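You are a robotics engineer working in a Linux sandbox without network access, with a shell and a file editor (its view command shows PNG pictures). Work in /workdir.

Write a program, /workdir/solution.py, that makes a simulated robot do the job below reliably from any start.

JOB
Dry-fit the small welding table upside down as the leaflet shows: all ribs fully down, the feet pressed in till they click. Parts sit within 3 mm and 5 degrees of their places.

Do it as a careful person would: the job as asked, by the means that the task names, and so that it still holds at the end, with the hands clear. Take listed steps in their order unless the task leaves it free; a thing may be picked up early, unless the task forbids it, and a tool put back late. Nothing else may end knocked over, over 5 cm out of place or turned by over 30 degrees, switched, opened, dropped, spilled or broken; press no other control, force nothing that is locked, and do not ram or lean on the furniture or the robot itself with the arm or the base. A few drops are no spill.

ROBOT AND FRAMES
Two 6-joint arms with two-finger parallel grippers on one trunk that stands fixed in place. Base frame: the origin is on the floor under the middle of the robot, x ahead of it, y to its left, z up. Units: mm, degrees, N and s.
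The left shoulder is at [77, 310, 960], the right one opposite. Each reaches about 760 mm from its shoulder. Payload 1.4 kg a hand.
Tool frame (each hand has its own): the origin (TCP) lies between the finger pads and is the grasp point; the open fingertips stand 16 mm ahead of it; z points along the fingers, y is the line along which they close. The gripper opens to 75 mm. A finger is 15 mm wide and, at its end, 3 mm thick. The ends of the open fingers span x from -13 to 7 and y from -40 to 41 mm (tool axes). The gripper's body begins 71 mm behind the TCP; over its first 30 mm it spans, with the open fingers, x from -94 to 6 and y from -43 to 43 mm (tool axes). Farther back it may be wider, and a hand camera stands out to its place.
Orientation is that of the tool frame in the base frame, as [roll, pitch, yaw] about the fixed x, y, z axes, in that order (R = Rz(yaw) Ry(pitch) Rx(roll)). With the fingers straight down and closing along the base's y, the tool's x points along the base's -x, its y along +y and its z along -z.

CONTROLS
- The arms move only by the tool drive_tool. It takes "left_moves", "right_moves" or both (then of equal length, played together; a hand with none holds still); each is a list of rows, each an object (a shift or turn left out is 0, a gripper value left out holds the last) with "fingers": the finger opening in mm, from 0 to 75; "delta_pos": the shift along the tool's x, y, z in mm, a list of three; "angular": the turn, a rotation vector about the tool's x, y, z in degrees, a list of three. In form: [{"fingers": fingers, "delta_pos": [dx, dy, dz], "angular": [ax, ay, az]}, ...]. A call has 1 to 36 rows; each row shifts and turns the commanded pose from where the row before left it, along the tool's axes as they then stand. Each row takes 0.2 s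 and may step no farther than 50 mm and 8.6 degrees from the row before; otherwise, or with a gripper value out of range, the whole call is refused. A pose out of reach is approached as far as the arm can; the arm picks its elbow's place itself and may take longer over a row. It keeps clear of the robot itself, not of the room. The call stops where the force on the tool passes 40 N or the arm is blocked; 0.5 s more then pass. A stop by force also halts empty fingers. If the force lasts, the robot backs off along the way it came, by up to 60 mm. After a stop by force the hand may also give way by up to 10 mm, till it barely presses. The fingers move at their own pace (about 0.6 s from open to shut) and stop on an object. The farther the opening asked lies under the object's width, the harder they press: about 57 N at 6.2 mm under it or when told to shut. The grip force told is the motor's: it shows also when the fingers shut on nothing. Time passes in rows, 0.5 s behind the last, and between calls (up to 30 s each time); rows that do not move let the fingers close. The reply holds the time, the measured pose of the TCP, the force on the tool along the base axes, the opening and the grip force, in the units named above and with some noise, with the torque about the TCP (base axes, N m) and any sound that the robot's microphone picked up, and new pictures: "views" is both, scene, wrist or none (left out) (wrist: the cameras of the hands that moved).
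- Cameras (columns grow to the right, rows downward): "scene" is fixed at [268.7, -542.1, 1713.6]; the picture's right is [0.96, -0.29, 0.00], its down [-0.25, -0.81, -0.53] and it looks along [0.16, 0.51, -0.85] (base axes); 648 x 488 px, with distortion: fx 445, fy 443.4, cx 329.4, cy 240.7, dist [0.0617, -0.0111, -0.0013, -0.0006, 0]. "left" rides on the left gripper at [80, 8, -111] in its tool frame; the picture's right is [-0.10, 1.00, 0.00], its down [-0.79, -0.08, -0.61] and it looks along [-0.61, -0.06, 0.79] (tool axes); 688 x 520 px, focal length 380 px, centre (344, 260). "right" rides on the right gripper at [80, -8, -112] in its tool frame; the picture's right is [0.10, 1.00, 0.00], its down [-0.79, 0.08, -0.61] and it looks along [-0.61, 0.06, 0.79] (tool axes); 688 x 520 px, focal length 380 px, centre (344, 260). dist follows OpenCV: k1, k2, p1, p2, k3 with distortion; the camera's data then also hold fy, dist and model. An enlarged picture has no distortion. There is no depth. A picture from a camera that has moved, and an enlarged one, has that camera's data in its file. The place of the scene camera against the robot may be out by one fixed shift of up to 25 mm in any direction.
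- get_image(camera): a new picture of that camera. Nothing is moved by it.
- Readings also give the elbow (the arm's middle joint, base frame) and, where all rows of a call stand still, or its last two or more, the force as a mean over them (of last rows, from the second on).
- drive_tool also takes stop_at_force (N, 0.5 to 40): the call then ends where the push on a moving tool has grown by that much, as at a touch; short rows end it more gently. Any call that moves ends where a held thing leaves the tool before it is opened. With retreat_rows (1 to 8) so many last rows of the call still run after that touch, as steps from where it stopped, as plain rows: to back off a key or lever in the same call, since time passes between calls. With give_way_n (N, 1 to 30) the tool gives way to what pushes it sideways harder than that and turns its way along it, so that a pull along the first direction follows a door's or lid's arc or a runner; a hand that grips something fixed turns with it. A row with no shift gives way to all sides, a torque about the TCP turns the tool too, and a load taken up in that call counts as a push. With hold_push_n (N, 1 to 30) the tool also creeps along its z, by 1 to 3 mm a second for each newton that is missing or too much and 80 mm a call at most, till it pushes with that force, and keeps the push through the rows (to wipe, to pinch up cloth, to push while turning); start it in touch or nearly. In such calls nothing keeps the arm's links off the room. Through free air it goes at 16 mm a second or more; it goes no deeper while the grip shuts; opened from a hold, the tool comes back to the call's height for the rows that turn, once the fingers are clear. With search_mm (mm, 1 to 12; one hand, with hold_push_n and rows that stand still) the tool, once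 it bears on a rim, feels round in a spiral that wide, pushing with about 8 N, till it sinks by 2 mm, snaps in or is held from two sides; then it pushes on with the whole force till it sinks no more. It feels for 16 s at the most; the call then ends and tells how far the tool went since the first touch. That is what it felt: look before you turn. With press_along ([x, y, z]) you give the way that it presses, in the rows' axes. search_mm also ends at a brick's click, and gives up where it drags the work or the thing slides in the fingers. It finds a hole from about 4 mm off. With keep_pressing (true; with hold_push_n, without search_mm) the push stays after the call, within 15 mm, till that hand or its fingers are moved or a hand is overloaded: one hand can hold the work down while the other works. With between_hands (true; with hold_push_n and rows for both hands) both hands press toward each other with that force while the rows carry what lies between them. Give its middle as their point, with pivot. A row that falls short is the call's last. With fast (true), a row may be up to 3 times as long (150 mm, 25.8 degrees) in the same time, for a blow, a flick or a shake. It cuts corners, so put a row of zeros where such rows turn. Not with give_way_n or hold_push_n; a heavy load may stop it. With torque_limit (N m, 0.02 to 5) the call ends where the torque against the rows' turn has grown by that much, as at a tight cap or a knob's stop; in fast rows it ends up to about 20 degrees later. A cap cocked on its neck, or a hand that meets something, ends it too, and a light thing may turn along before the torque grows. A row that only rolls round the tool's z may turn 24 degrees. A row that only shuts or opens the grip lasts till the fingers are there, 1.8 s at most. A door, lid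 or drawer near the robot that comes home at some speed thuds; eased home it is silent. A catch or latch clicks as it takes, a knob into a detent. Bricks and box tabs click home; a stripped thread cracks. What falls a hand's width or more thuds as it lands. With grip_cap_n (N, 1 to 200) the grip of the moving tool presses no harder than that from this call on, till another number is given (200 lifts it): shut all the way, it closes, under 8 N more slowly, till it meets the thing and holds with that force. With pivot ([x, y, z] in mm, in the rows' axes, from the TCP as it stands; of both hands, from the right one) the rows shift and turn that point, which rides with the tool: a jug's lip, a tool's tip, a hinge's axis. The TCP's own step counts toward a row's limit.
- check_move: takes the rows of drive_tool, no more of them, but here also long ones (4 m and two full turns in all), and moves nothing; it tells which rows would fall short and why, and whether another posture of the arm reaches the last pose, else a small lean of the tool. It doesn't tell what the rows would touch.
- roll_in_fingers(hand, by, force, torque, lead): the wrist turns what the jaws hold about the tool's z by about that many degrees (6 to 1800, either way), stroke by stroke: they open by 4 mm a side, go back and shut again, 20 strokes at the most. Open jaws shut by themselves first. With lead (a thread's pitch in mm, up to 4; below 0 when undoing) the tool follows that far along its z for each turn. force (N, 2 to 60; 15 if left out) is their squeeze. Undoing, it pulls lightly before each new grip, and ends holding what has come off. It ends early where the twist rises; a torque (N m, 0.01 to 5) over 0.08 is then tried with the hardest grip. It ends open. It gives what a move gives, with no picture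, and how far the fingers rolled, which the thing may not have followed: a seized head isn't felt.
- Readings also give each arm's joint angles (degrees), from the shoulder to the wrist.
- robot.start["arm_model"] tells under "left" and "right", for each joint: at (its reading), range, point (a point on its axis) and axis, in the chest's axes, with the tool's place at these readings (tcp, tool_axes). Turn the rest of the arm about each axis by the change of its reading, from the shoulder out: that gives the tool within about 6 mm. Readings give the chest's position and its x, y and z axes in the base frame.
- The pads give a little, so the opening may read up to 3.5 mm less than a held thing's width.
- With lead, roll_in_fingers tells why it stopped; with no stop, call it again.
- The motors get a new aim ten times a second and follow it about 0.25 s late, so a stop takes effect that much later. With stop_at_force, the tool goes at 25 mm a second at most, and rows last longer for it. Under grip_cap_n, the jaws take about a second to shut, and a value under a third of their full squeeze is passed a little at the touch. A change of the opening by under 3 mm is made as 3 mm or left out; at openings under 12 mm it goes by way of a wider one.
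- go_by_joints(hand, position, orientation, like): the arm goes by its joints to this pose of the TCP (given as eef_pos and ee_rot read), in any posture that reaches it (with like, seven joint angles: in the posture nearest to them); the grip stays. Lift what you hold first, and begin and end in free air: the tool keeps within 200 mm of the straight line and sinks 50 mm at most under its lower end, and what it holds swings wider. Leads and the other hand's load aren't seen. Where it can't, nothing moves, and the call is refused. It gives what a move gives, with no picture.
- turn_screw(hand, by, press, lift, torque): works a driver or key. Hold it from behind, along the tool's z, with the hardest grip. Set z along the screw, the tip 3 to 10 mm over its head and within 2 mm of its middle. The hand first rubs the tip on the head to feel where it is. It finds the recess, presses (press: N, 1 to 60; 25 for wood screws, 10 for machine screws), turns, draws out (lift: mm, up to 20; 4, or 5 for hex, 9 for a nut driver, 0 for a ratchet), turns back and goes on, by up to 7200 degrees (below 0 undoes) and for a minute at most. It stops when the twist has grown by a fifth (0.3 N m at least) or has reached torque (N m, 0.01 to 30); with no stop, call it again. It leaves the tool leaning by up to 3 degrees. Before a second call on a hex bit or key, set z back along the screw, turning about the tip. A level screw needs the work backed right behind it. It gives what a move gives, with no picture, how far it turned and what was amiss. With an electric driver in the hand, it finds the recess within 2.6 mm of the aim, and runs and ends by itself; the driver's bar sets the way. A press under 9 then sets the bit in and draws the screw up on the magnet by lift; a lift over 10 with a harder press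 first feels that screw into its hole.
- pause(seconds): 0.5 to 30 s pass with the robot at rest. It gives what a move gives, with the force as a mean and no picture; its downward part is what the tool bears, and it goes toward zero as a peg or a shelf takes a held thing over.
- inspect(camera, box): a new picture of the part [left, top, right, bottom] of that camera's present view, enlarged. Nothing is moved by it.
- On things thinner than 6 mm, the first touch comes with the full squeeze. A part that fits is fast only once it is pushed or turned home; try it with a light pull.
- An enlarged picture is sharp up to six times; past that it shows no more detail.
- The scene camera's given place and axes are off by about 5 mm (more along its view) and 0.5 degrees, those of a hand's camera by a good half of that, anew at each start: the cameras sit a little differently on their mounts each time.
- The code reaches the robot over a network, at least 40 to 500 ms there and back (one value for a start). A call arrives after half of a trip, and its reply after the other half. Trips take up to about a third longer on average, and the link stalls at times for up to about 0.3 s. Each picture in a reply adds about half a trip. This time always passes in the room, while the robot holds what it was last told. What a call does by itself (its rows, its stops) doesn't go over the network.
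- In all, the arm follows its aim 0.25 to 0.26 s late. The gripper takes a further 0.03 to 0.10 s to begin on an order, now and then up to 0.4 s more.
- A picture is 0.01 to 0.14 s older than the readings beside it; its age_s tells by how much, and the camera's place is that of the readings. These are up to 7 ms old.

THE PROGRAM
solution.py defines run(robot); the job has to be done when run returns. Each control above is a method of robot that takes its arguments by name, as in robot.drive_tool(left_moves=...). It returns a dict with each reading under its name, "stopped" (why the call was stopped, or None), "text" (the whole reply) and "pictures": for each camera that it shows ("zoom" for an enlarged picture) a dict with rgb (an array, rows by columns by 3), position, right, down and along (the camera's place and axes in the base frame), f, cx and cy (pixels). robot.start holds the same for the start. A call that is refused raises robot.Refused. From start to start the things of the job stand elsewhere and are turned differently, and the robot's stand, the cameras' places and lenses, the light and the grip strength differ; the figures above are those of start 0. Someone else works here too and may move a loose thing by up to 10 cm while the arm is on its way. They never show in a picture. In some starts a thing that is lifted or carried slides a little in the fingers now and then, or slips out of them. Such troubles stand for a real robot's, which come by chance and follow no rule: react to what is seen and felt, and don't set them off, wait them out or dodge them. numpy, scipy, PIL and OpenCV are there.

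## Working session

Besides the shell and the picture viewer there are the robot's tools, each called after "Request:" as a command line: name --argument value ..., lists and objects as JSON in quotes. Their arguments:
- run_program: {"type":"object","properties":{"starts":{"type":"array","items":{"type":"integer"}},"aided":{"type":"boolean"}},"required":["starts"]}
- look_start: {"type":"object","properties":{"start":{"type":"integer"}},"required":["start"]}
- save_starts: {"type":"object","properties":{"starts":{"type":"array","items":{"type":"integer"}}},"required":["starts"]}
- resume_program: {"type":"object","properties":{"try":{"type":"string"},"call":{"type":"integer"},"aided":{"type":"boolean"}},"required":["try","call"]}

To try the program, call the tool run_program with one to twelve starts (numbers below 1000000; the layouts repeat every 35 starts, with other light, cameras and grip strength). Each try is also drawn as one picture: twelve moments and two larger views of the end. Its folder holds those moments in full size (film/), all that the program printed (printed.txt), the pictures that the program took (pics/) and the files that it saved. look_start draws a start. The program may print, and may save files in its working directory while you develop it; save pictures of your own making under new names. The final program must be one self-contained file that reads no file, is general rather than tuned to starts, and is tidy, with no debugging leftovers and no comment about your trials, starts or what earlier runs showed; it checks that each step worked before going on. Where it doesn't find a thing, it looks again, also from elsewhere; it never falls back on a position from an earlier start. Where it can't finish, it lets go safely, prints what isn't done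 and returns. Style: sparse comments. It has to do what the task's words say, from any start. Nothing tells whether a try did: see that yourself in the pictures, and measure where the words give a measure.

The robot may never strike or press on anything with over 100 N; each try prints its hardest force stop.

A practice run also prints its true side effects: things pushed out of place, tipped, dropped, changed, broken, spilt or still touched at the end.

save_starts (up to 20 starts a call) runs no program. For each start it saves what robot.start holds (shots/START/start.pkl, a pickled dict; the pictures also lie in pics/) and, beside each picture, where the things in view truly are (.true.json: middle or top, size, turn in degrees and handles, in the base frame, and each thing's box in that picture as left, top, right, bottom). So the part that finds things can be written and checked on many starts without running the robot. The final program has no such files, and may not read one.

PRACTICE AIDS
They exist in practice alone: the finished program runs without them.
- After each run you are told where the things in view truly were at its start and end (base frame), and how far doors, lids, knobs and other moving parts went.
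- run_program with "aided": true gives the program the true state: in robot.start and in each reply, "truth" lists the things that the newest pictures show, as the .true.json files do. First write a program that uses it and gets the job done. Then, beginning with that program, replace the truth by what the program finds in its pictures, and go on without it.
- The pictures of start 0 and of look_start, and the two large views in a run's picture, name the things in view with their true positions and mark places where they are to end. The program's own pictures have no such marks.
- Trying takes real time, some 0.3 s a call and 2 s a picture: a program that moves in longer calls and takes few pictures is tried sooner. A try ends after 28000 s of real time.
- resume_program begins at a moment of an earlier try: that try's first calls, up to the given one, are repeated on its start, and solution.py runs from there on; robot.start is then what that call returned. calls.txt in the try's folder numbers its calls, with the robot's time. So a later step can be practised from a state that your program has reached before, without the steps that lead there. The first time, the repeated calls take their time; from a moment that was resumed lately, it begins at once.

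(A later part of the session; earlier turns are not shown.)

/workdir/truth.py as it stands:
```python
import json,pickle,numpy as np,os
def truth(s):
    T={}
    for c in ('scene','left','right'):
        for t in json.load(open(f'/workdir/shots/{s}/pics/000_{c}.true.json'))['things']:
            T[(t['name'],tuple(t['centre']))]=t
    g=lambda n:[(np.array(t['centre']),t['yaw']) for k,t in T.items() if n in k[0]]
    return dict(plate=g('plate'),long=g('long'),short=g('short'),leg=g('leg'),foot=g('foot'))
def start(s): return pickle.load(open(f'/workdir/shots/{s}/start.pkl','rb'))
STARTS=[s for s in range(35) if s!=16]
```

```bash
cd /workdir; cat src/arm.py src/tail.py dev.py
```

```text
class Trouble(Exception):
    pass


class Jammed(Trouble):
    """A part does not go home, though all is where it should be."""


class Lost(Trouble):
    """A part has left the fingers, or is not where it was."""


class Arm(Model):
    STIFFNESS = np.array([75, 75, 75, 10, 10, 10.0])
    FRICTION = np.array([0.3, 0.8, 0.6, 0.5, 0.4, 0.4])
    SHAKE = FRICTION * (1, 1, -1, 1, 1, 1)

    def __init__(self, robot, hand):
        super().__init__(robot.start, hand)
        self.robot, self.hand, self.side = robot, hand, 1 if hand == 'left' else -1
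        self.mount = inv(read_pose(robot.start, hand)) @ camera_pose(robot.start['pictures'][hand])
        self.tool, self.held, self.load, self.partner = Node(np.eye(4)), None, 0.0, None
        self.clicked = self.bumped = False
        self.q, self.slack, self.effort = self.solve(read_pose(robot.start, hand)), *np.zeros((2, 6))
        self.read(robot.start)
        self.sync()

    def read(self, reply, shaken=False):
        q = self.solve(read_pose(reply, self.hand))
        self.slack, self.q = np.clip(self.slack + (q - self.q) / 0.3, -1, 1) * (not shaken), q
        self.gap = reply[self.hand + '_finger_gap']
        self.clicked |= 'snap' in reply['text'] or 'click' in reply['text']
        self.expect(self.tool, q, self.gravity(q) - self.effort, self.slack)

    def sync(self):
        """Sets the commanded pose to the measured one, after a call that did not run to its end."""
        q = np.clip(self.q + self.spring(self.carrying(self.q)), self.LOW + 1, self.HIGH - 1)
        for lift in (0, 4, 12):
            T = shifted(self.fk(q), (0, 0, lift))
            position, angles = T[:3, 3].round(1), Rot.from_matrix(T[:3, :3]).as_euler('xyz', degrees=True).round(1)
            try:
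                reply = self.robot.go_by_joints(hand=self.hand, position=position.tolist(), orientation=angles.tolist())
            except self.robot.Refused:
                continue
            self.command = frame(position, Rot.from_euler('xyz', angles, degrees=True).as_rotvec(degrees=True))
            break
        else:
            self.command, reply = self.fk(self.q), self.robot.pause(seconds=0.5)
        self.effort = self.carrying(self.q)
        self.read(reply)

    def exerting(self, q, point, force, twist=0.0):
        """The joint torques (N m) that exert a force at a point of the tool frame, and a torque about the vertical."""
        J = self.jacobian(q, apply(self.fk(q), point))
        force = np.asarray(force, float) @ self.ends(self.theta)[0][:3, :3]
        return (J[..., :3] * force[..., None, :]).sum(-1) / 1000 + J[..., 5] * twist

    def carrying(self, q):
        middle = apply(self.held.T, self.held.shape.hull.mean(0)) if self.held else np.zeros(3)
        return self.exerting(q, middle, (0, 0, self.load))

    def spring(self, effort):
        return np.degrees(effort / self.STIFFNESS)

    def joints_for(self, T, extra=0.0):
        q = self.aim(T)
        return self.aim(T, self.gravity(q) - self.carrying(q) - extra)

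    def rows_to(self, q):
        """Rows from the commanded pose to these joints. The robot rounds each row; what is lost goes into the next."""
        D = inv(self.command) @ self.fk(q)
        count = 1 + int(max(np.linalg.norm(D[:3, 3]) / 42, np.linalg.norm(rotv(D)) / 7.5))
        for T in self.fk(np.linspace(self.solve(self.command), q, count + 1)[1:]):
            step = twist(inv(self.command) @ T)
            shift, turn = step[:3].round(1), step[3:].round(2)
            self.command = self.command @ frame(shift, turn)
            yield {'delta_pos': shift.tolist(), 'angular': turn.tolist()}

    def play(self, qs, extra=0.0, fingers=None, nudge=0.0, shaken=False):
        """Takes the arm through joint readings, one a row. The soft joints get a lead for the load and the extra torques."""
        efforts = self.carrying(qs) + extra
        rows = [row for q in np.clip(qs + self.spring(efforts) + nudge, self.LOW + 0.5, self.HIGH - 0.5) for row in self.rows_to(q)]
        if fingers is not None:
            rows[0]['fingers'] = fingers
        self.effort = efforts[-1]
        return all(self.drive(rows[i:i + 36], shaken) for i in range(0, len(rows), 36))

    def drive(self, rows, shaken=False):
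        """Tells whether the rows ran to their end. A stop sets both arms' commanded poses back."""
        try:
            reply = self.robot.drive_tool(**{self.hand + '_moves': rows})
        except self.robot.Refused:
            self.sync()
            raise Trouble('a move was refused')
        self.read(reply, shaken)
        self.bumped = bool(reply['stopped']) and 'left the tool' not in reply['stopped']
        dropped = [arm.let_go() for arm in (self, self.partner) if arm.held and reply[arm.hand + '_finger_gap'] < 0.8]
        short = reply['stopped'] or 'out of reach' in reply['text']
        if short:
            self.sync()
        if reply['stopped']:
            self.partner.sync()
        if dropped:
            raise Lost(dropped[0])
        return not short

    def let_go(self):
        part, self.held, self.load = self.held, None, 0.0
        part.T, part.parent = part.world, None
        return part

    def glide(self, qs, extra=0.0, fingers=None, settle=False):
        """Plays a path with a lead for the joints' friction, or ends it in a fading shake that takes the friction out."""
        heading = np.diff(np.vstack([self.q, qs]), axis=0) * self.LEVER
        nudge = 0.8 * self.FRICTION * np.tanh(heading / (0.05 * np.linalg.norm(heading, axis=1, keepdims=True) + 0.1))
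        if settle:
            shake = np.r_[np.linspace(1.7, 0.3, 14) * (-1) ** np.arange(14), 0]
            qs, nudge = np.vstack([qs, np.tile(qs[-1], (15, 1))]), np.vstack([nudge, shake[:, None] * self.SHAKE])
        return self.play(qs, extra, fingers, nudge, settle)

    def line(self, T, step=6.0, **options):
        """Moves the tool straight to its true pose T."""
        d = twist(inv(self.tool.T) @ T)
        count = 1 + int(max(np.linalg.norm(d[:3]), 3 * np.linalg.norm(d[3:])) / step)
        return self.glide(self.joints_for(between(self.tool.T, T, np.linspace(0, 1, count + 1)[1:])), **options)

    def swing(self, T, fingers=None):
        """Moves by the joints, for use high over the bench."""
        return self.travel(np.linspace(self.q, self.joints_for(T), 30), np.full(30, 40.0), fingers)

    def bear(self, poses, point, forces, twist=0.0, shake=0.0):
        """Goes through tool poses while exerting forces at a point of the tool frame; shaking takes the joints' friction out."""
        extra = self.exerting(self.aim(poses), point, forces, twist)
        shake = shake * (-1) ** np.arange(len(poses)) * np.minimum(np.arange(len(poses))[::-1] / 3, 1)
        return self.play(self.joints_for(poses, extra), extra, None, shake[:, None] * self.SHAKE, shake.any())

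    def travel(self, qs, clearance, fingers=None, settle=False):
        """Follows a planned way, slowly at its ends and where it is narrow."""
        along = np.r_[0, np.cumsum(np.linalg.norm(np.diff(qs, axis=0) * self.LEVER, axis=1))]
        limit = np.clip(clearance * 1.3, 8, 34 if self.held else 46)
        limit[[0, -1]] = 6
        pace = np.sqrt((limit ** 2 + 16 * np.abs(along[:, None] - along)).min(1))
        rows = np.r_[0, np.cumsum(np.diff(along) * 2 / (pace[1:] + pace[:-1]))]
        at = np.linspace(0, rows[-1], 2 + int(rows[-1]))[1:]
        return self.glide(np.array([np.interp(at, rows, q) for q in qs.T]).T, fingers=fingers, settle=settle)

    def hold_still(self, T, point=(0, 0, 0), within=0.9):
        """Brings a point of the tool frame to rest where the pose T has it."""
        for attempt in range(3):
            self.line(T, settle=True)
            off = np.linalg.norm((apply(self.tool.T, point) - apply(T, point)) * (1, 1, 0.3))
            note('  still', apply(self.tool.T, point) - apply(T, point), (self.q - self.joints_for(T)) * 10)
            if off < within:
                break
            if off > 2.5 and attempt == 1:
                note('RESYNC')
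                self.sync()

    def press(self, T, point):
        """Presses straight down with a point of the tool frame, harder and harder, till just past a click."""
        force = np.zeros(3)
        for push in range(6, 31, 4):
            last, force[2] = self.clicked, -push
            going = self.bear(np.array([T] * 3), point, force)
            note('press', push, apply(self.tool.T, point) - apply(T, point), self.clicked)
            if last or not going:
                break
            force[:2] += 0.25 * (apply(T, point) - apply(self.tool.T, point))[:2]
        if going:
            self.bear(np.array([T] * 5), point, np.outer(np.linspace(0.8, 0, 5), force))
        return self.clicked

    def grip(self, opening):
        for _ in range(4):
            if self.drive([{'fingers': opening}, {}]) and self.gap > opening - 4:
                break

    def picture(self):
        return self.robot.get_image(camera=self.hand)['pictures'][self.hand]

    def view(self, shot=None):
        """A new picture, tied to the hand, or the view of a shot (picture, readings, opening) with a pose of its own."""
        if shot:
            view = View(shot[0], self.expect(Node(np.eye(4)), *shot[1]), self.mount, shot[2])
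        else:
            view = View(self.picture(), self.expect(self.tool, *self.tool.reading), self.mount, self.gap)
        view.arm = self
        return view

    def balls(self):
        held = self.held and (self.held.shape, self.held.T)
        return arm_balls(self, self.q, self.tool.T, self.gap, held)


def circling(count, force):
    """Level forces that go round in eight rows, swelling and fading."""
    angle = np.arange(count) * np.pi / 4
    return np.c_[np.cos(angle), np.sin(angle), 0 * angle] * force * np.abs(np.sin(np.linspace(0, np.pi, count)))[:, None] ** 0.5


class Seat:
    """Leads a held part into its place on a base."""

    def __init__(self, arm, base, place):
        self.arm, self.base, self.way = arm, base, KINDS[arm.held.kind]
        self.end = frame(-self.way.height * UP)
        self.place = place @ self.end
        entry = self.way.entry
        self.toward = np.sign(apply(inv(base.T @ place), arm.base)) * entry.axes
        self.short, self.tilt = self.toward * entry.short, np.cross(UP, self.toward * entry.tilt)
        self.above = self.way.depth + 4 + entry.axes[0] * entry.tilt / 4

    def pose(self, height, short=0.0, lean=0.0, wiggle=0.0):
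        """The part with its lower end that high, short of its place and leaning by shares of the usual, and turned."""
        return self.base.T @ self.place @ frame(height * UP - short * self.short, lean * self.tilt + wiggle * UP) @ inv(self.end)

    def tool(self, *pose):
        return self.pose(*pose) @ inv(self.arm.held.T)

    def offset(self):
        """Where the part's lower end is against its place, and how it is turned."""
        return twist(inv(self.base.T @ self.place) @ self.arm.held.world @ self.end)

    def astray(self, by=7):
        return np.linalg.norm(self.offset()[:2]) > by

    @property
    def tip(self):
        return (self.arm.held.T @ self.end)[:3, 3]

    def push(self, poses, forces, shake=1.0):
        return self.arm.bear(np.array([self.tool(*pose) for pose in poses]), self.tip, forces @ self.pose(0)[:3, :3].T, 0, shake)

    def poise(self, within):
        self.arm.hold_still(self.tool(self.above, 1, 1), self.tip, within)
        note('poised', self.offset())

    def land(self):
        self.arm.hold_still(self.tool(6), self.tip, 2)
        self.push([(z,) for z in (4, 2, 0, -1, -2, -2, -2, -2)], -np.outer([0, 0, 0, 0, 0.5, 1, 1.5, 1.5], UP), 0.8)
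        note('set down', self.offset())

    def enter(self):
        """A tilted part is set on the rim short of its place, pushed till its low edge meets the far side, and righted."""
        depth, entry, load = self.way.depth, self.way.entry, self.way.entry.load
        if not entry.short:
            self.push([(depth + z,) for z in (2, 1, 0, -1, -2, -3, -4, -6, -8, -10, -10)], np.zeros(3), 0.7)
            note('landed', self.offset())
            return
        self.push([(depth + z, 1, 1) for z in (3, 2, 1, 0, -1, -1, -1, -1, -1)], -np.outer([0] * 5 + [0.2, 0.5, 0.8, 1], load * UP), 0.7)
        note('landed', self.offset())
        shove, beyond = entry.shove * self.toward, -entry.beyond / entry.short
        rising, fading = np.minimum(np.arange(1, 15) / 9, 1), np.maximum(np.linspace(1, -0.5, 13), 0)
        poses = [(depth - 1, beyond * share, 1, self.way.rib * np.sin(k * np.pi / 3)) for k, share in enumerate(rising)]
        self.push(poses, np.outer(rising, shove) - load * UP)
        note('pushed', self.offset())
        if self.astray(22):
            return
        top, righted = min(self.offset()[2], depth - 2), np.minimum(np.arange(13) / 6, 1)
        poses = [(max(top - 3 * k, 0), beyond * share, 1 - k) for k, share in zip(righted, fading)]
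        self.push(poses, np.outer(fading, shove) - 2.5 * UP)
        note('upright', self.offset())

    def lower(self, enough):
        """Lets the part down, and works it round where it sticks."""
        height, stuck = self.offset()[2], 0
        while height > enough and stuck < 3 and not self.astray():
            if stuck:
                self.push([(max(height - 5, 0), 0, 0, np.sin(k * 1.2)) for k in range(17)], circling(17, 1.5 + stuck) - 3 * UP)
            else:
                self.push([(max(height - 3 * k, -1),) for k in range(1, 6)], -3 * UP)
            before, height = height, self.offset()[2]
            stuck = stuck + 1 if before - height < 2 else 0
            note('lowered', self.offset())

    def back_out(self):
        height = self.offset()[2]
        if self.astray(15):
            self.arm.line(shifted(self.arm.tool.T, (self.above + 3 - height) * UP), step=4)
        else:
            self.push([(z,) for z in np.linspace(height, self.above, 4 + max(int((self.way.depth - height) / 4), 0))], np.zeros(3))


import re, pickle, os, sys, time, traceback, types, json
np.set_printoptions(precision=2, suppress=True, linewidth=250)
cv2.setNumThreads(1)
CONF = json.load(open('/workdir/conf.json'))
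_S = dict(calls=0, pic=0, time=0.0, log=None, events=[])


def _draw(v):
    im = cv2.convertScaleAbs(np.ascontiguousarray(v.rgb[..., ::-1]), alpha=1.4)
    cv2.drawContours(im, cv2.findContours((~v.clear).astype(np.uint8), cv2.RETR_LIST, cv2.CHAIN_APPROX_SIMPLE)[0], -1, (255, 128, 0), 1)
    for e in v.drawn:
        for uv, a, g in zip(*e):
            cv2.line(im, tuple(np.round((uv - a * .2) * 16).astype(int)), tuple(np.round((uv + a * .2) * 16).astype(int)), (0, 255, 0) if g else (0, 0, 255), 1, cv2.LINE_AA, 4)
    return im


_view = View.__init__


def _init(v, *a):
    _view(v, *a); v.drawn, v.number = [], _S['pic']


View.__init__ = _init


def note(*a):
    if _S['log'] is None:
        _S['log'] = open('log.txt', 'w'); os.makedirs('ov', exist_ok=True)
    out = []
    for x in a:
        if isinstance(x, list) and x and isinstance(x[0], Edges):
            for e in x:
                if len(e.uv):
                    t = e.linear([])[0]
                    e.view.drawn.append((e.uv + e.normal * t[:, None], e.along, ((np.abs(e.peak - t[:, None]) < 1.2) & (e.strength > .2)).any(1)))
                cv2.imwrite('ov/%03d.jpg' % e.view.number, _draw(e.view)); out.append('#%d' % e.view.number)
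        elif isinstance(x, (float, np.floating)): out.append('%.2f' % x)
        elif isinstance(x, np.ndarray): out.append('[' + ' '.join('%.1f' % y for y in x.ravel()) + ']')
        elif isinstance(x, tuple): out.append(' '.join('%.2f' % y for y in x))
        else: out.append(str(x))
    _S['log'].write('%d %.0f ' % (_S['calls'], _S['time']) + ' '.join(out) + '\n'); _S['log'].flush()


class _Robot:
    def __init__(s, robot): s.r, s.start, s.Refused = robot, robot.start, robot.Refused

    def __getattr__(s, name):
        def call(**k):
            _S['calls'] += 1
            try: r = getattr(s.r, name)(**k)
            except s.Refused as e:
                note('REFUSED', name, str(e)[:200]); raise
            _S['time'] = r.get('time', _S['time']); _S['pic'] += len(r.get('pictures') or ())
            extra = [l for l in r['text'].split('\n') if not re.match(r'(left|right)_(eef|ee_|ft_|wrist|finger|joint|elbow|mean)|chest|time|(left|right) joints allow|stops so far|$', l)]
            if r.get('stopped') or (name not in ('get_image', 'inspect') and extra): note('REPLY', name, r.get('stopped'), '|'.join(extra)[:500])
            return r
        return call


class _P(pickle.Pickler):
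    def persistent_id(s, o):
        if isinstance(o, _Robot): return 'robot'
        if isinstance(o, np.ndarray) and o.shape == (520, 688, 3): return 'x'
        if isinstance(o, type) and globals().get(o.__name__) is o and o.__module__ == __name__: return 'c' + o.__name__
        if isinstance(o, Shape):
            for k, v in SHAPES.items():
                if v is o: return 's' + k


def checkpoint(job):
    os.makedirs('ck', exist_ok=True)
    with open('ck/%d.pkl' % _S['calls'], 'wb') as f: _P(f).dump((job, _S['calls'], _S['pic']))


def restore(path, robot=None):
    class U(pickle.Unpickler):
        def persistent_load(s, k): return robot if k == 'robot' else None if k == 'x' else globals()[k[1:]] if k[0] == 'c' else SHAPES[k[1:]]
    return U(open(path, 'rb')).load()


_run = run
_picture = Arm.picture


def _logged(a):
    p = _picture(a)
    _S['events'].append(dict(pic=_S['pic'], hand=a.hand, q=a.q, effort=a.effort, slack=a.slack, gap=a.gap, theta=a.theta, held=a.held and (a.held.kind, a.held.T)))
    pickle.dump(_S['events'], open('events.pkl', 'wb'))
    return p


Arm.picture = _logged


def run(robot):
    robot = _Robot(robot); t0 = time.process_time()
    try:
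        if CONF.get('resume'):
            job, _S['calls'], _S['pic'] = min((restore('/workdir/runs/' + p + '.pkl', robot) for p in CONF['resume']), key=lambda r: sum(np.abs(a.fk(a.q)[:3, 3] - robot.start[a.hand + '_eef_pos']).sum() for a in r[0].arms))
            exec(CONF.get('exec', ''), globals(), locals())
            if CONF.get('exp'): exec(open(CONF['exp']).read(), globals()); experiment(robot, job)
            else: job.assemble()
        elif CONF.get('exp'):
            exec(open(CONF['exp']).read(), globals()); experiment(robot)
        else:
            _run(robot)
    except Exception:
        note('CRASH', traceback.format_exc()); print(traceback.format_exc()[-60:])
    note('END cpu', time.process_time() - t0)
import os
os.environ['OMP_NUM_THREADS']='1'; os.environ['OPENBLAS_NUM_THREADS']='1'
from ld import *
from truth import *
import time
for _f in [x for x in ('kin','shapes','fit','model','find','space','scene','plan','arm','job') if os.path.exists(f'/workdir/src/{x}.py')]: exec(compile(open(f'/workdir/src/{_f}.py').read(),_f,'exec'))
def campose(p):
    C=np.eye(4); C[:3,:3]=rotm(rotv(np.c_[p['right'],p['down'],p['along']])); C[:3,3]=p['position']; return C
def draw(v,sets=None,k=1.0,gain=1.5,mask=True):
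    im=cv2.convertScaleAbs(np.ascontiguousarray(v.rgb[...,::-1]),alpha=gain)
    if mask: 
        cs,_=cv2.findContours((~v.clear).astype(np.uint8),cv2.RETR_LIST,cv2.CHAIN_APPROX_SIMPLE); cv2.drawContours(im,cs,-1,(255,128,0),1)
    if k!=1: im=cv2.resize(im,None,fx=k,fy=k,interpolation=cv2.INTER_CUBIC)
    for e in sets or []:
        if e.view is not v or not len(e.uv): continue
        t=e.linear([])[0]; good=((np.abs(e.peak-t[:,None])<1.2)&(e.strength>.2)).any(1)
        for uv,a,n,tt,g in zip(e.uv,e.along,e.normal,t,good):
            p=(uv+n*tt+.5)*k-.5
            cv2.line(im,tuple(np.round((p-a*k*.25)*16).astype(int)),tuple(np.round((p+a*k*.25)*16).astype(int)),(0,255,0) if g else (0,0,255),1,cv2.LINE_AA,4)
    return im
def mkview(e,cov=None,tool=None):
    T=read_pose(e['r'],e['h']); 
    return View(e['pic'],tool or Node(T,spread(6,6,6,2.5,2.5,2.5) if cov is None else cov),inv(T)@campose(e['pic']),e['r'][e['h']+'_finger_gap'])
def resid(sets,kind,key,minpx=1.0,within=3.5):
    D={}
    for e in sets:
        if not len(e.uv): continue
        e.search(9,4); t=e.linear([])[0]; off=e.peak-t[:,None]; like=e.strength*np.exp(-.5*(off/within)**2); k=like.argmax(1); off=off[np.arange(len(k)),k]
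        for i in range(len(k)):
            p=e.parts[e.owner[i]]
            if p.kind!=kind or like[i,k[i]]<.3: continue
            S=p.shape.pieces; row=S[np.abs(S[:,:3]-e.local[i]).sum(1).argmin()]
            for n in (row[6:9],row[9:12]):
                kk=key(row[:3],n)
                if kk is None: continue
                a=e.view.project(apply(p.world,[row[:3],row[:3]+n*.1])); g=(a[1]-a[0])@e.normal[i]*10
                if abs(g)>minpx: D.setdefault(kk,[]).append(off[i]/g)
    for k in sorted(D):
        if len(D[k])>2: print(k,'%.2f sd %.2f n %d'%(np.median(D[k]),np.std(D[k]),len(D[k])),end=' | ')
    print()
def survey(s): return [e for e in load(12 if s<12 else 13 if s<25 else 14,s) if 'pic' in e]
def note(*a): NOTES.append(a)
NOTES=[]
```

```bash
cd /workdir; cat src/space.py src/plan.py
```

```text
@lru_cache
def gripper_balls(gap):
    """Balls (x, y, z, radius) that fill the fingers, the gripper's body and the camera, in the tool frame."""
    balls = []
    for z in (14.5, 11, 6.5, 1, -6, -15, -26, -38, -52):
        back = np.interp(-z, (-16, 6, 31, 44, 52), (-5, -17, -42, -70, -94))
        r = np.interp(-z, (-16, 16, 58), (3, 7, 24)) / 2
        balls += [(x, side * (gap / 2 + r), z, r) for x in np.linspace(back + r, 8 - r, 3 + (z < 0) + (z < -30)) for side in (-1, 1)]
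    balls += [(x, y, -80, 20) for x in (-75, -44, -12) for y in (-28, 0, 28)]
    balls += [(x, 0, -110, 13) for x in (0, 20, 40, 60)]
    return np.array(balls + [(-44, 0, -120, 34), (-44, 0, -166, 36), (88, 0, -111, 22)])


def hull_balls(shape):
    """Small balls along the edges of a shape's bounding box."""
    low, high = shape.hull + [[2.5], [-2.5]]
    P = np.stack(np.meshgrid(*[np.linspace(a, b, 1 + int(np.ceil((b - a) / 11))) for a, b in zip(low, high)]), -1).reshape(-1, 3)
    P = P[(np.isclose(P, low) | np.isclose(P, high)).sum(1) >= 2]
    return np.c_[P, np.full(len(P), 2.5)]


def arm_balls(arm, q, T, gap, held=None):
    """Centres and radii for the arm at the readings q, its tool being at T; held is (shape, pose in the hand)."""
    balls = gripper_balls(round(gap))
    if held:
        extra = hull_balls(held[0])
        balls = np.vstack([balls, np.c_[apply(held[1], extra[:, :3]), extra[:, 3]]])
    J = apply(arm.ends(arm.theta)[0], arm.joints(q))
    upper, fore = np.linspace(0, 1, 4)[:-1, None], np.linspace(0, 1, 6)[:, None]
    links = [J[..., :1, :] * (1 - upper) + J[..., 1:2, :] * upper, J[..., 1:2, :] * (1 - fore) + J[..., 2:3, :] * fore,
             J[..., 3:, :] - 66 * arm.wrist(q)[..., None, :3, 0]]
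    return np.concatenate([apply(T, balls[:, :3]), *links], -2), np.r_[balls[:, 3], [55] * 4, [44] * 6]


STAND = Part('stand', np.eye(4))


class Space:
    """What an arm has to keep clear of: the bench, parts as boxes, and the other arm as balls."""
    FAR = 40.0

    def __init__(self, parts, balls=None, exact=False):
        self.boxes = [(inv(p.world @ frame(box.mean(0))), np.ptp(box, axis=0) / 2)
                      for p in parts for box in ([p.shape.hull] if p.kind in KINDS and not exact else p.shape.boxes)]
        self.balls = balls

    def clearance(self, P, r, floor=BENCH):
        """The least distance of each pose's balls, up to FAR."""
        P = P.astype(np.float32)
        least = np.minimum((P[..., 2] - r).min(-1) - floor, self.FAR)
        low, high = (P - r[:, None]).min(-2), (P + r[:, None]).max(-2)
        for U, half in self.boxes:
            centre, reach = inv(U)[:3, 3], np.abs(U[:3, :3]).T @ half + self.FAR
            near = np.flatnonzero(((low < centre + reach) & (high > centre - reach)).all(-1))
            if len(near):
                d = np.abs(apply(U.astype(np.float32), P[near])) - half
                d = np.sqrt((np.maximum(d, 0) ** 2).sum(-1)) + np.minimum(d.max(-1), 0)
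                least[near] = np.minimum(least[near], (d - r).min(-1))
        if self.balls is not None:
            C, radii = self.balls
            for i in np.flatnonzero(((low < C.max(0) + 100) & (high > C.min(0) - 100)).all(-1)):
                least[i] = min(least[i], (cdist(P[i], C) - r[:, None] - radii).min() - 6)
        return least

    def around(self, arm, q, T, gap, held=None, floor=BENCH):
        """An arm's clearance at each of its postures, that of its hand from the robot's stand included."""
        P, r = arm_balls(arm, q, T, gap, held)
        return np.minimum(self.clearance(P, r, floor), Space([STAND]).clearance(P[:, :-10], r[:-10], 0))


def route(arm, space, goal, gap, held, inland, height):
    """A way from the arm's present joints to the goal's, as small steps with their clearance.

    It keeps that high over the bench if it can; a load it takes little higher, and away from the bench's edge.
    """
    def clearance(q):
        return space.around(arm, q, arm.pose(q, arm.USUAL), gap, held)

    def risk(q):
        T = arm.pose(q, arm.USUAL)
        P, r = arm_balls(arm, q, T, gap, held)
        above = (P[..., 2] - r).min(-1) - BENCH - height
        fall = np.maximum(above - 20, 0) / 6 + np.clip(150 - inland(T[:, :3, 3]), 0, 150) / 2
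        return np.clip(-above, 0, 30) + fall * bool(held)

    def steps(a, b):
        return np.linspace(a, b, 2 + int(np.linalg.norm((b - a) * arm.LEVER) / 12))

    def passable(q, clear):
        """Near its ends a way may be as narrow as they are."""
        return clear > np.minimum((at_ends - 1.5 + 0.1 * cdist(q * arm.LEVER, ends * arm.LEVER)).min(1), 7)

    ends = np.array([arm.q, goal])
    at_ends = clearance(ends)
    if at_ends[1] < 0 or arm.room(goal) < 0.5:
        return None
    A, B = arm.pose(ends, arm.USUAL)
    poses, rng = [], np.random.default_rng(0)
    for T in between(A, B, (0.2, 0.4, 0.6, 0.8)) if held else ():
        poses += [shifted(T, (back, 0, min(A[2, 3], B[2, 3]) + height - 15 - T[2, 3])) for back in (0, -80)]
    for T in (A, B):
        home = np.r_[arm.base[:2] - T[:2, 3], 0] / np.linalg.norm(arm.base[:2] - T[:2, 3])
        poses += [shifted(T, home * back + (0, 0, up)) for up in (30, 70, 120, 180) for back in (0, 40, 100, 180)]
        poses += [T @ frame((0, 0, -back)) for back in (40, 100)]
    for _ in range(40):
        az = rng.uniform(ends[:, 0].min() - 25, ends[:, 0].max() + 25)
        at = arm.base + rotm((0, 0, az)) @ (rng.uniform(200, 420), 0, rng.uniform(-30, 110))
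        poses.append(down(at, az + rng.uniform(-70, 70), rng.uniform(0, 45)))
    vias = arm.aim(np.array(poses))
    vias = vias[arm.room(vias) > 3]
    nodes = np.vstack([ends, vias[passable(vias, clearance(vias))]])
    length, risks = cdist(nodes * arm.LEVER, nodes * arm.LEVER), risk(nodes)
    cost = 40 + length * (1 + np.minimum.outer(risks, risks) / 12)
    known, best, least = {}, None, 1e6
    for attempt in range(400):
        total, before = dijkstra(cost, indices=0, return_predecessors=True)
        if total[1] >= least * (1 - attempt / 300 * bool(best)) - 1:
            break
        way = [1]
        while way[0]:
            way.insert(0, before[way[0]])
        legs = list(zip(way, way[1:]))
        for a, b in set(legs) - set(known):
            q = steps(nodes[a], nodes[b])
            c = known[a, b] = clearance(q)
            known[b, a] = c[::-1]
            extra = (np.maximum(30 - c, 0) ** 2).sum() / 5 + risk(q).sum() if passable(q, c).all() else 1e7
            cost[a, b] = cost[b, a] = 40 + length[a, b] + extra
        if sum(cost[leg] for leg in legs) < least:
            best, least = legs, sum(cost[leg] for leg in legs)
    return best and (np.vstack([steps(nodes[a], nodes[b]) for a, b in best]), np.concatenate([known[leg] for leg in best]))


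APPROACH = 45.0
BACK = frame((0, 0, -APPROACH))


def tips_down(lean, depth):
    """The tool's pose with the fingers' ends at the origin and their lowest corner that deep."""
    T = down((0, 0, 0), 0, lean)
    return shifted(T, (-apply(T, (1, 0, 12))[0], 0, -depth - apply(T, [(-5, 0, 16), (8, 0, 16)])[:, 2].min()))


def leaning(sigma):
    """The covariance of a rib that may lean about its lower edge."""
    v = sigma * np.array([0, -np.radians(44), 0, 1, 0, 0])
    return np.outer(v, v)


class Entry(NamedTuple):
    """A part is set on the rim short of its place and tilted, then shoved along these axes and aimed beyond the place."""
    axes: tuple
    short: float
    tilt: float
    beyond: float
    shove: float
    load: float


class Kind:
    """How the parts of one kind are found, gripped and placed. A part's origin is in the middle of its top."""

    def __init__(self, name, places, weight, opening, lift, depth, home, entry, least, racked=0):
        self.name, self.places, self.count, self.shape = name, places, len(places), SHAPES[name]
        self.weight, self.opening, self.lift, self.least = weight, opening, lift, least
        self.depth, self.home, self.hover, self.entry = depth, home, depth + 9, entry
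        self.rib, self.width, self.height = bool(racked), 2 * self.shape.hull[1, 1], -self.shape.hull[0, 2]
        self.relay = 40 if self.rib else 14
        self.turns = spin(2, np.arange(0, 360, 180 if self.rib else 90))
        self.standing = frame((0, 0, BENCH + self.height))
        self.rests = [(self.standing, np.arange(0, 180, 1.5) if self.rib else range(0, 90, 10))]
        if self.rib:
            self.rests.insert(0, (frame((0, 0, BENCH + racked)), np.arange(-60, 60, 1.5)))
        offsets = {'long': (0, -14, 14, -52, 52), 'cross': (0, -14, 14, -28, 28)}.get(name, (0,))
        leans = {'leg': (-10, 5, 20, 30, 40, 50, 60, 75), 'foot': (-15, 0, 12, 24, 35, 45)}.get(name, (-15, 0, 10, 20, 30, 40))
        self.grasps = np.array([self.grasp(u, lean) for u in offsets for lean in leans])
        self.awkward = np.array([(u / 22) ** 2 + ((lean - 8) / 22) ** 2 for u in offsets for lean in leans])

    def grasp(self, along, lean):
        if self.name == 'foot':
            return tips_down(lean, 8.5)
        T = down((0, 0, 0), 0, lean)
        return shifted(T, (along, 0, -13 if self.rib else -16) - apply(T, (0, 0, 5)))

    def odd_grasps(self):
        """Grasps from each side, for a part that has fallen over: the width that they span, their poses and their costs."""
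        body = np.array([2 * self.shape.hull[1, 0], self.width, 44 if self.rib else self.height])
        for R in Rot.create_group('O').as_matrix():
            length, width, height = (np.abs(R.T) @ body).round(1)
            if max(width, height) < 50:
                face = frame((0, 0, -body[2] / 2), rotv(R)) @ frame((0, 0, height / 2))
                ways = [(u, lean, depth) for u in ((0, -14, 14, -28, 28, -41, 41) if length > 50 else (0,))
                        for lean in (-20, -5, 10, 25, 35, 45, 55) for depth in (4.6, 7, 10, 18, 25)
                        if 6 * (min(height, width) > 5) + 3 < depth < height + 6]
                yield (width, np.array([face @ frame((u, 0, 0)) @ tips_down(lean, depth) for u, lean, depth in ways]),
                       np.array([(u / 16) ** 2 + (lean / 22) ** 2 + 50 / min(depth, 18) for u, lean, depth in ways]))

    def avoid(self, grasp):
        self.awkward += 3 * (np.abs(self.grasps - grasp).max((1, 2)) < 0.01)

    def doubt(self, T, shift, lengthwise=4):
        """The covariance, in its own axes, of a part at rest whose place is that unsure."""
        cov = pivoting(frame(self.shape.hull.mean(0), -rotv(T)), spread(shift, shift, 0.8, 0.6, 0.6, shift * (0.5 if self.rib else 2.5)))
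        return cov + (spread(lengthwise * shift, 0, 0, 0, 0, 0) + leaning(2.5)) * self.rib


CORNERS = [(a * 117.1, b * 67.1) for a in (-1, 1) for b in (-1, 1)]
KINDS = {k.name: k for k in (
    Kind('long', [frame((0, y, 44)) for y in LONG_Y], 1.65, 22, 36, 5.4, 2.6, Entry((0, 1, 0), 3, 6, 0, 2.6, 3), 0.35, 57),
    Kind('cross', [frame((x, 0, 44), (0, 0, 90)) for x in CROSS_X], 1.05, 22, 36, 44, 3, Entry((0, 0, 0), 0, 0, 0, 0, 0), 0.45, 52),
    Kind('leg', [frame((*c, 120)) for c in CORNERS], 0.7, 50, 20, 44, 7, Entry((1, 1, 0), 1.5, 3, 0, 2.6, 3), 0.17),
    Kind('foot', [frame((*c, 132)) for c in CORNERS], 0.15, 50, 20, 12, 7, Entry((1, 1, 0), 2.5, 7, 8, 3, 2), 0.3))}
STEPS = [('long', (0, 1, 2, 3)), ('cross', (2, 3)), ('cross', (0, 1, 4, 5)), ('leg', (0, 1, 2, 3)), ('foot', (0, 1, 2, 3))]


def stages(T, lift):
    return np.array([T, T @ BACK, shifted(T, (0, 0, lift))])


def reach_cost(arm, S):
    q = arm.aim(S)
    room = arm.room(q).min(0)
    return q, np.where(room > 3, 60 / np.maximum(room, 3) ** 1.3 + 130 / (arm.stretch(q).min(0) + 0.1), np.inf)


def grasp_cost(arm, S, space, opening, floor=BENCH):
    q, cost = reach_cost(arm, S)
    for i in np.array_split(np.argwhere(np.isfinite(cost)), 1 + cost.size // 1500):
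        i = tuple(i.T)
        clear = np.min([space.around(arm, q[k][i], S[k][i], opening, floor=floor) for k in range(len(S))], 0)
        cost[i] += np.where(clear > 2.5, 25 / np.maximum(clear, 2.5) ** 1.5, np.inf)
    return cost


def usable(arms, way, poses, space, lift, grasps=None):
    """The cost of each arm's grasps on a part at each of these poses, and the part's best turn for it."""
    S = stages(poses[:, None, None] @ way.turns[:, None] @ (way.grasps if grasps is None else grasps), lift)
    costs = np.stack([grasp_cost(arm, S, space, way.opening) + (way.awkward if grasps is None else 0) for arm in arms], 1)
    return costs.min(2), costs.argmin(2)


class Hop:
    """One arm takes a part, turned into the pose source, with one grasp to the pose target.

    With a skew the hand stands that far off the grasp, and the closing fingers move the part.
    """

    def __init__(self, cost, arm, part, source, grasp, target=None, final=False, width=None, skew=np.zeros(6)):
        self.cost, self.arm, self.part, self.source, self.grasp, self.target, self.final = cost, arm, part, source, grasp, target, final
        self.skew, self.width, self.opening = skew, KINDS[part.kind].width, KINDS[part.kind].opening
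        if width:
            self.width, self.opening = width, opening_for(width, skew)

    @property
    def tool(self):
        return self.source @ self.grasp @ frame(self.skew[:3], self.skew[3:])


def opening_for(width, skew=np.zeros(6)):
    return min(round(width + 14 + 2 * abs(skew[1]) + np.linalg.norm(skew[3:]) / 2), 75)


def stations(scene, way):
    """Places on the bare bench where a part can stand clear of everything."""
    xy = Grid((210, -420), (640, 460), 40 if way.rib else 32).xy.reshape(-1, 2)
    poses = np.array([frame((*p, 0), (0, 0, yaw)) for p in xy for yaw in range(0, 360 // len(way.turns), 30)]) @ way.standing
    P = apply(poses, hull_balls(way.shape)[::3, :3])
    free = Space(scene.parts() + [STAND]).clearance(P, np.full(P.shape[1], 2.5), 0) > 22
    return poses[free & (scene.inland(P) > 22).all(1) & scene.mosaic.at(scene.bare, P).all(1)]


def next_hop(scene, arms, parts, goal):
    """The first hop of the cheapest way for one of these parts to its goal, if need be over stations on the bench."""
    way = KINDS[parts[0].kind]
    space = Space(scene.parts())
    ahead, turn = (x[0] for x in usable(arms, way, goal[None], space, way.hover))
    targets, final = goal @ way.turns[turn], np.ones(ahead.shape, bool)
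    picks = [usable(arms, way, p.T[None], Space(scene.parts([p])), way.lift) for p in parts]
    begin = np.array([cost[0] for cost, _ in picks])
    if (begin + ahead).min() > begin.min() + ahead.min() + way.relay:
        poses = stations(scene, way)
        there, turn = usable(arms, way, poses, space, way.lift)
        for _ in range(2 if len(poses) else 0):
            through = there + (there + ahead).min((1, 2))[:, None, None] + way.relay
            best = through.argmin(0)
            better = through.min(0) < ahead
            via = poses[best] @ way.turns[np.take_along_axis(turn, best[None], 0)[0]]
            ahead, targets, final = np.minimum(through.min(0), ahead), np.where(better[..., None, None], via, targets), final & ~better
    total = begin + ahead
    p, a, g = np.unravel_index(total.argmin(), total.shape)
    if np.isfinite(total[p, a, g]):
        return Hop(total[p, a, g], arms[a], parts[p], parts[p].T @ way.turns[picks[p][1][0, a, g]], way.grasps[g], targets[a, g], final[a, g])


def hop_aside(scene, arms, part):
    """The easiest hop that takes a part to some station."""
    way = KINDS[part.kind]
    poses = stations(scene, way)
    begin, first = usable(arms, way, part.T[None], Space(scene.parts([part])), way.lift)
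    there, turn = usable(arms, way, poses, Space(scene.parts()), way.lift)
    s, a, g = np.unravel_index((begin + there).argmin(), there.shape)
    if np.isfinite((begin + there).min()):
        return Hop(0, arms[a], part, part.T @ way.turns[first[0, a, g]], way.grasps[g], poses[s] @ way.turns[turn[s, a, g]], False)


def station_for(scene, arm, way, grip):
    """Where an arm can best stand a part that it holds with this grip, or None."""
    poses = stations(scene, way)
    cost, turn = (x.ravel() for x in usable([arm], way, poses, Space(scene.parts()), way.lift, grip[None]))
    if cost.min(initial=np.inf) < 30:
        return poses[cost.argmin()] @ way.turns[turn[cost.argmin()]]


def lay_bys(scene, arm):
    """Tool poses that have the held part just above the bare bench, the best first."""
    way, balls = KINDS[arm.held.kind], gripper_balls(round(arm.gap))
    body = apply(arm.held.T, hull_balls(way.shape)[:, :3])
    xy = Grid((210, -420), (640, 460), 40).xy.reshape(-1, 2)
    poses = np.array([down((*p, 0), yaw, lean) for p in xy for yaw in range(-90, 91, 45) for lean in (0, 20)])
    lowest = np.minimum(apply(poses, body)[..., 2].min(1) - 2.5, (apply(poses, balls[:, :3])[..., 2] - balls[:, 3]).min(1))
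    poses = shifted(poses, np.outer(BENCH + 1 - lowest, UP))
    q, cost = reach_cost(arm, stages(poses, 30))
    clear = Space(scene.parts()).around(arm, q[0], poses, arm.gap + 20, (way.shape, arm.held.T), 0)
    cost += 100 / np.maximum(clear, 1) + 1000 * (scene.inland(apply(poses, body)).min(1) < 50)
    return [poses[i] for i in np.argsort(cost)[:5] if cost[i] < 100]


def second_grasps(way, grip, width):
    """The grasps on a part that keep clear of a hand which holds it already, and their costs."""
    def hand(T, gap):
        balls = gripper_balls(round(gap))
        return apply(T, balls[:, :3]), balls[:, 3]

    grasps, awkward = (way.turns[:, None] @ way.grasps).reshape(-1, 4, 4), np.tile(way.awkward, len(way.turns))
    apart = np.inf
    for back in (frame((0, 0, -APPROACH * k)) for k in (0, 0.5, 1)):
        apart = np.minimum(apart, Space([], hand(grip, width)).clearance(*hand(grasps @ back, way.opening), -1000))
        apart = np.minimum(apart, Space([], hand(grip @ back, opening_for(width))).clearance(*hand(grasps, way.width), -1000))
    return grasps[apart > -0.5], (awkward + 40 / np.maximum(apart + 2, 1))[apart > -0.5]


def meeting(scene, giver, way, grip, width):
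    """Where a part that one arm holds can best be taken by the other: its pose and the new grasp, or None."""
    taker, backs = giver.partner, (np.eye(4), BACK)
    grasps, awkward = second_grasps(way, grip, width)
    rng = np.random.default_rng(0)
    poses = np.tile(np.eye(4), (12000, 1, 1))
    poses[:, :3, :3] = Rot.from_quat(rng.normal(size=(len(poses), 4))).as_matrix()
    poses[:, :3, 3] = rng.uniform((300, -130, 920), (450, 130, 1060), (len(poses), 3))
    given = reach_cost(giver, np.array([poses @ grip @ back for back in backs]))[1]
    poses, given = poses[given < 6], given[given < 6]
    cost = reach_cost(taker, np.array([poses[:, None] @ grasps @ back for back in backs]))[1] + given[:, None] + awkward
    space = Space(scene.parts())
    for i, g in zip(*np.unravel_index(np.argsort(cost, None)[:300], cost.shape)):
        A, B = (np.array([poses[i] @ G @ back for back in backs]) for G in (grip, grasps[g]))
        qa, qb = giver.aim(A), taker.aim(B)
        held = (way.shape, inv(grip))
        (Pa, ra), (Pb, rb) = arm_balls(giver, qa[0], A[0], width, held), arm_balls(taker, qb, B, way.opening)
        clear = min(space.around(giver, qa, A, width, held).min(), space.around(taker, qb, B, way.opening).min(),
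                    Space([], (Pa[-10:], ra[-10:])).clearance(Pb, rb).min(), Space([], (Pa, ra)).clearance(Pb[:, -10:], rb[-10:]).min())
        if np.isfinite(cost[i, g]) and clear > 25 and Space([], (Pa, ra)).clearance(Pb[1:], rb)[0] > 2:
            note('meeting', cost[i, g], poses[i, :3, 3], (poses[i] @ grip)[:3, 2] * 10, (poses[i] @ grasps[g])[:3, 2] * 10)
            return poses[i], grasps[g]


def rescue_hop(scene, arms, part, rng):
    """A hop that takes up a part any way it can be had, so long as it can be stood up afterwards."""
    way, options = KINDS[part.kind], []
    space = Space(scene.parts([part, scene.plate]) + [Part('plate', shifted(scene.plate.T, -3 * UP))], exact=True)
    for width, grasps, awkward in way.odd_grasps():
        uphill = (part.T @ grasps[0])[2, 1]
        skews = [(np.zeros(6), 0)]
        if not way.rib:
            skews += [(angle * np.eye(6)[axis], angle ** 2 / 20) for axis in (3, 5) for angle in (-28, -16, 16, 28)]
        elif width > 40 and abs(uphill) > 0.25:
            skews += [(np.eye(6)[1] * np.sign(uphill) * shift, shift) for shift in (8, 12)]
        for skew, extra in skews:
            S = stages(part.T @ grasps @ frame(skew[:3], skew[3:]), way.lift)
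            for arm in arms:
                cost = grasp_cost(arm, S, space, opening_for(width, skew), BENCH - 3) + awkward + extra
                cost += grasp_cost(arm, S[:1], space, width + 2, BENCH - 3) / 10 + rng.uniform(0, 2, len(cost))
                options += [Hop(c, arm, part, part.T, g, width=width, skew=skew) for c, g in zip(cost, grasps) if np.isfinite(c)]
    options = sorted(options, key=lambda h: h.cost)[:100]
    for hop in options:
        hop.cost += 0 if hop.grasp[2, 2] < -0.85 else second_grasps(way, hop.grasp, hop.width + 1)[1].min(initial=40)
    for hop in sorted(options, key=lambda h: h.cost)[:12]:
        if meeting(scene, hop.arm, way, hop.grasp, hop.width) or station_for(scene, hop.arm, way, hop.grasp) is not None:
            return hop


def work_cost(scene, arms, poses):
    """How hard the whole job is to reach with the plate at each of these poses."""
    total, built = 0, [Part('plate', np.eye(4))]
    for name, slots in STEPS:
        way = KINDS[name]
        picks = [usable(arms, way, p.T[None], Space([]), way.lift)[0][0] for p in scene.loose if p.kind == name]
        if not picks:
            continue
        begin = np.median([np.minimum(c, 500) - min(c.min(), 500) for c in picks], 0)
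        begin = np.minimum(begin, way.relay) + way.awkward
        for i in slots:
            S = stages(way.places[i] @ way.turns[:, None] @ way.grasps, way.hover)
            balls = gripper_balls(way.opening)
            clear = Space(built).clearance(apply(S.reshape(-1, 4, 4), balls[:, :3]), balls[:, 3], -6).reshape(S.shape[:3]).min(0)
            turn, grasp = np.nonzero(clear > 3)
            T = poses[:, None] @ S[:, None, turn, grasp]
            body = apply(T[0].reshape(-1, 4, 4), balls[-16:, :3])
            cramped = 300 * (Space([STAND]).clearance(body, balls[-16:, 3], 0) < 12).reshape(T.shape[1:3])
            costs = [reach_cost(arm, T)[1] + b[grasp] + cramped for arm, b in zip(arms, begin)]
            total = total + np.minimum(np.min(costs, (0, 2)), 300)
        built += [Part(name, way.places[i]) for i in slots]
    return total


def between(A, B, shares):
    w = rotv(inv(A) @ B)
    return np.array([shifted(A @ frame(w=w * k), (B[:3, 3] - A[:3, 3]) * k) for k in shares])


def web_grasps():
    """Grips on the plate with a fingertip in each of two holes, and the opening at which the tips enter."""
    webs = [((x, 0), yaw, 47) for x in (-66, 0, 66) for yaw in (0, 180)]
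    webs += [((x, y), yaw, 63) for x in (-33, 33) for y in (-25, 25) for yaw in (90, 270)]
    return [(frame((*xy, 0), (0, 0, yaw)) @ tips_down(lean, 5), gap) for xy, yaw, gap in webs for lean in (5, 15, 25, 33)]


def in_the_way(scene, target):
    """The things that the plate would come near on its way to a pose."""
    balls = hull_balls(SHAPES['plate'])
    P = apply(between(scene.plate.T, target, np.linspace(0, 1, 7)), balls[:, :3])
    near = [Space([p]).clearance(P, balls[:, 3], 0) for p in scene.loose + scene.fixed]
    return [p for p, c in zip(scene.loose + scene.fixed, near) if c.min() < min(c[0] - 1, 12)]


def plan_slide(scene, arms):
    """Where to slide the plate so that all its places are in reach: (arm, grasp, opening, target), or None."""
    here = scene.plate.T
    moves = np.array([(x, y, a) for x in range(40, -201, -20) for y in range(-90, 91, 30) for a in range(-45, 46, 15)])
    poses = np.array([shifted(here @ frame(w=(0, 0, a)), (x, y, 0)) for x, y, a in moves])
    corners = apply(poses, [(*p, 0) for p in rect(300, 200)])
    keep = (scene.inland(corners).min(1) > -25) & (corners[..., 0].min(1) > STAND.shape.hull[1, 0] + 10) | ~moves.any(1)
    moves, poses = moves[keep], poses[keep]
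    cost = work_cost(scene, arms, poses) + moves.any(1) * 25 + np.hypot(*moves.T[:2]) / 5 + np.abs(moves[:, 2]) / 2
    best, plan = cost[~moves.any(1)][0], None
    grasps, gaps = zip(*web_grasps())
    for i in np.argsort(cost):
        if cost[i] >= best:
            break
        blocking = in_the_way(scene, poses[i])
        if any(p.kind not in ('leg', 'foot') for p in blocking):
            continue
        S = stages(between(here, poses[i], np.linspace(0, 1, 4))[:, None] @ np.array(grasps), 20).reshape(12, -1, 4, 4)
        space = Space(scene.parts(blocking + [scene.plate]))
        for arm in arms:
            q, effort = reach_cost(arm, S)
            for g in np.argsort(effort)[:4]:
                total = cost[i] + 20 * len(blocking) + 3 * effort[g]
                if total < best and space.around(arm, q[:, g], S[:, g], gaps[g], floor=0).min() > 8:
                    best, plan = total, (arm, grasps[g], gaps[g], poses[i])
    note('slide', cost[~moves.any(1)][0], cost.min(), best)
    return plan
```

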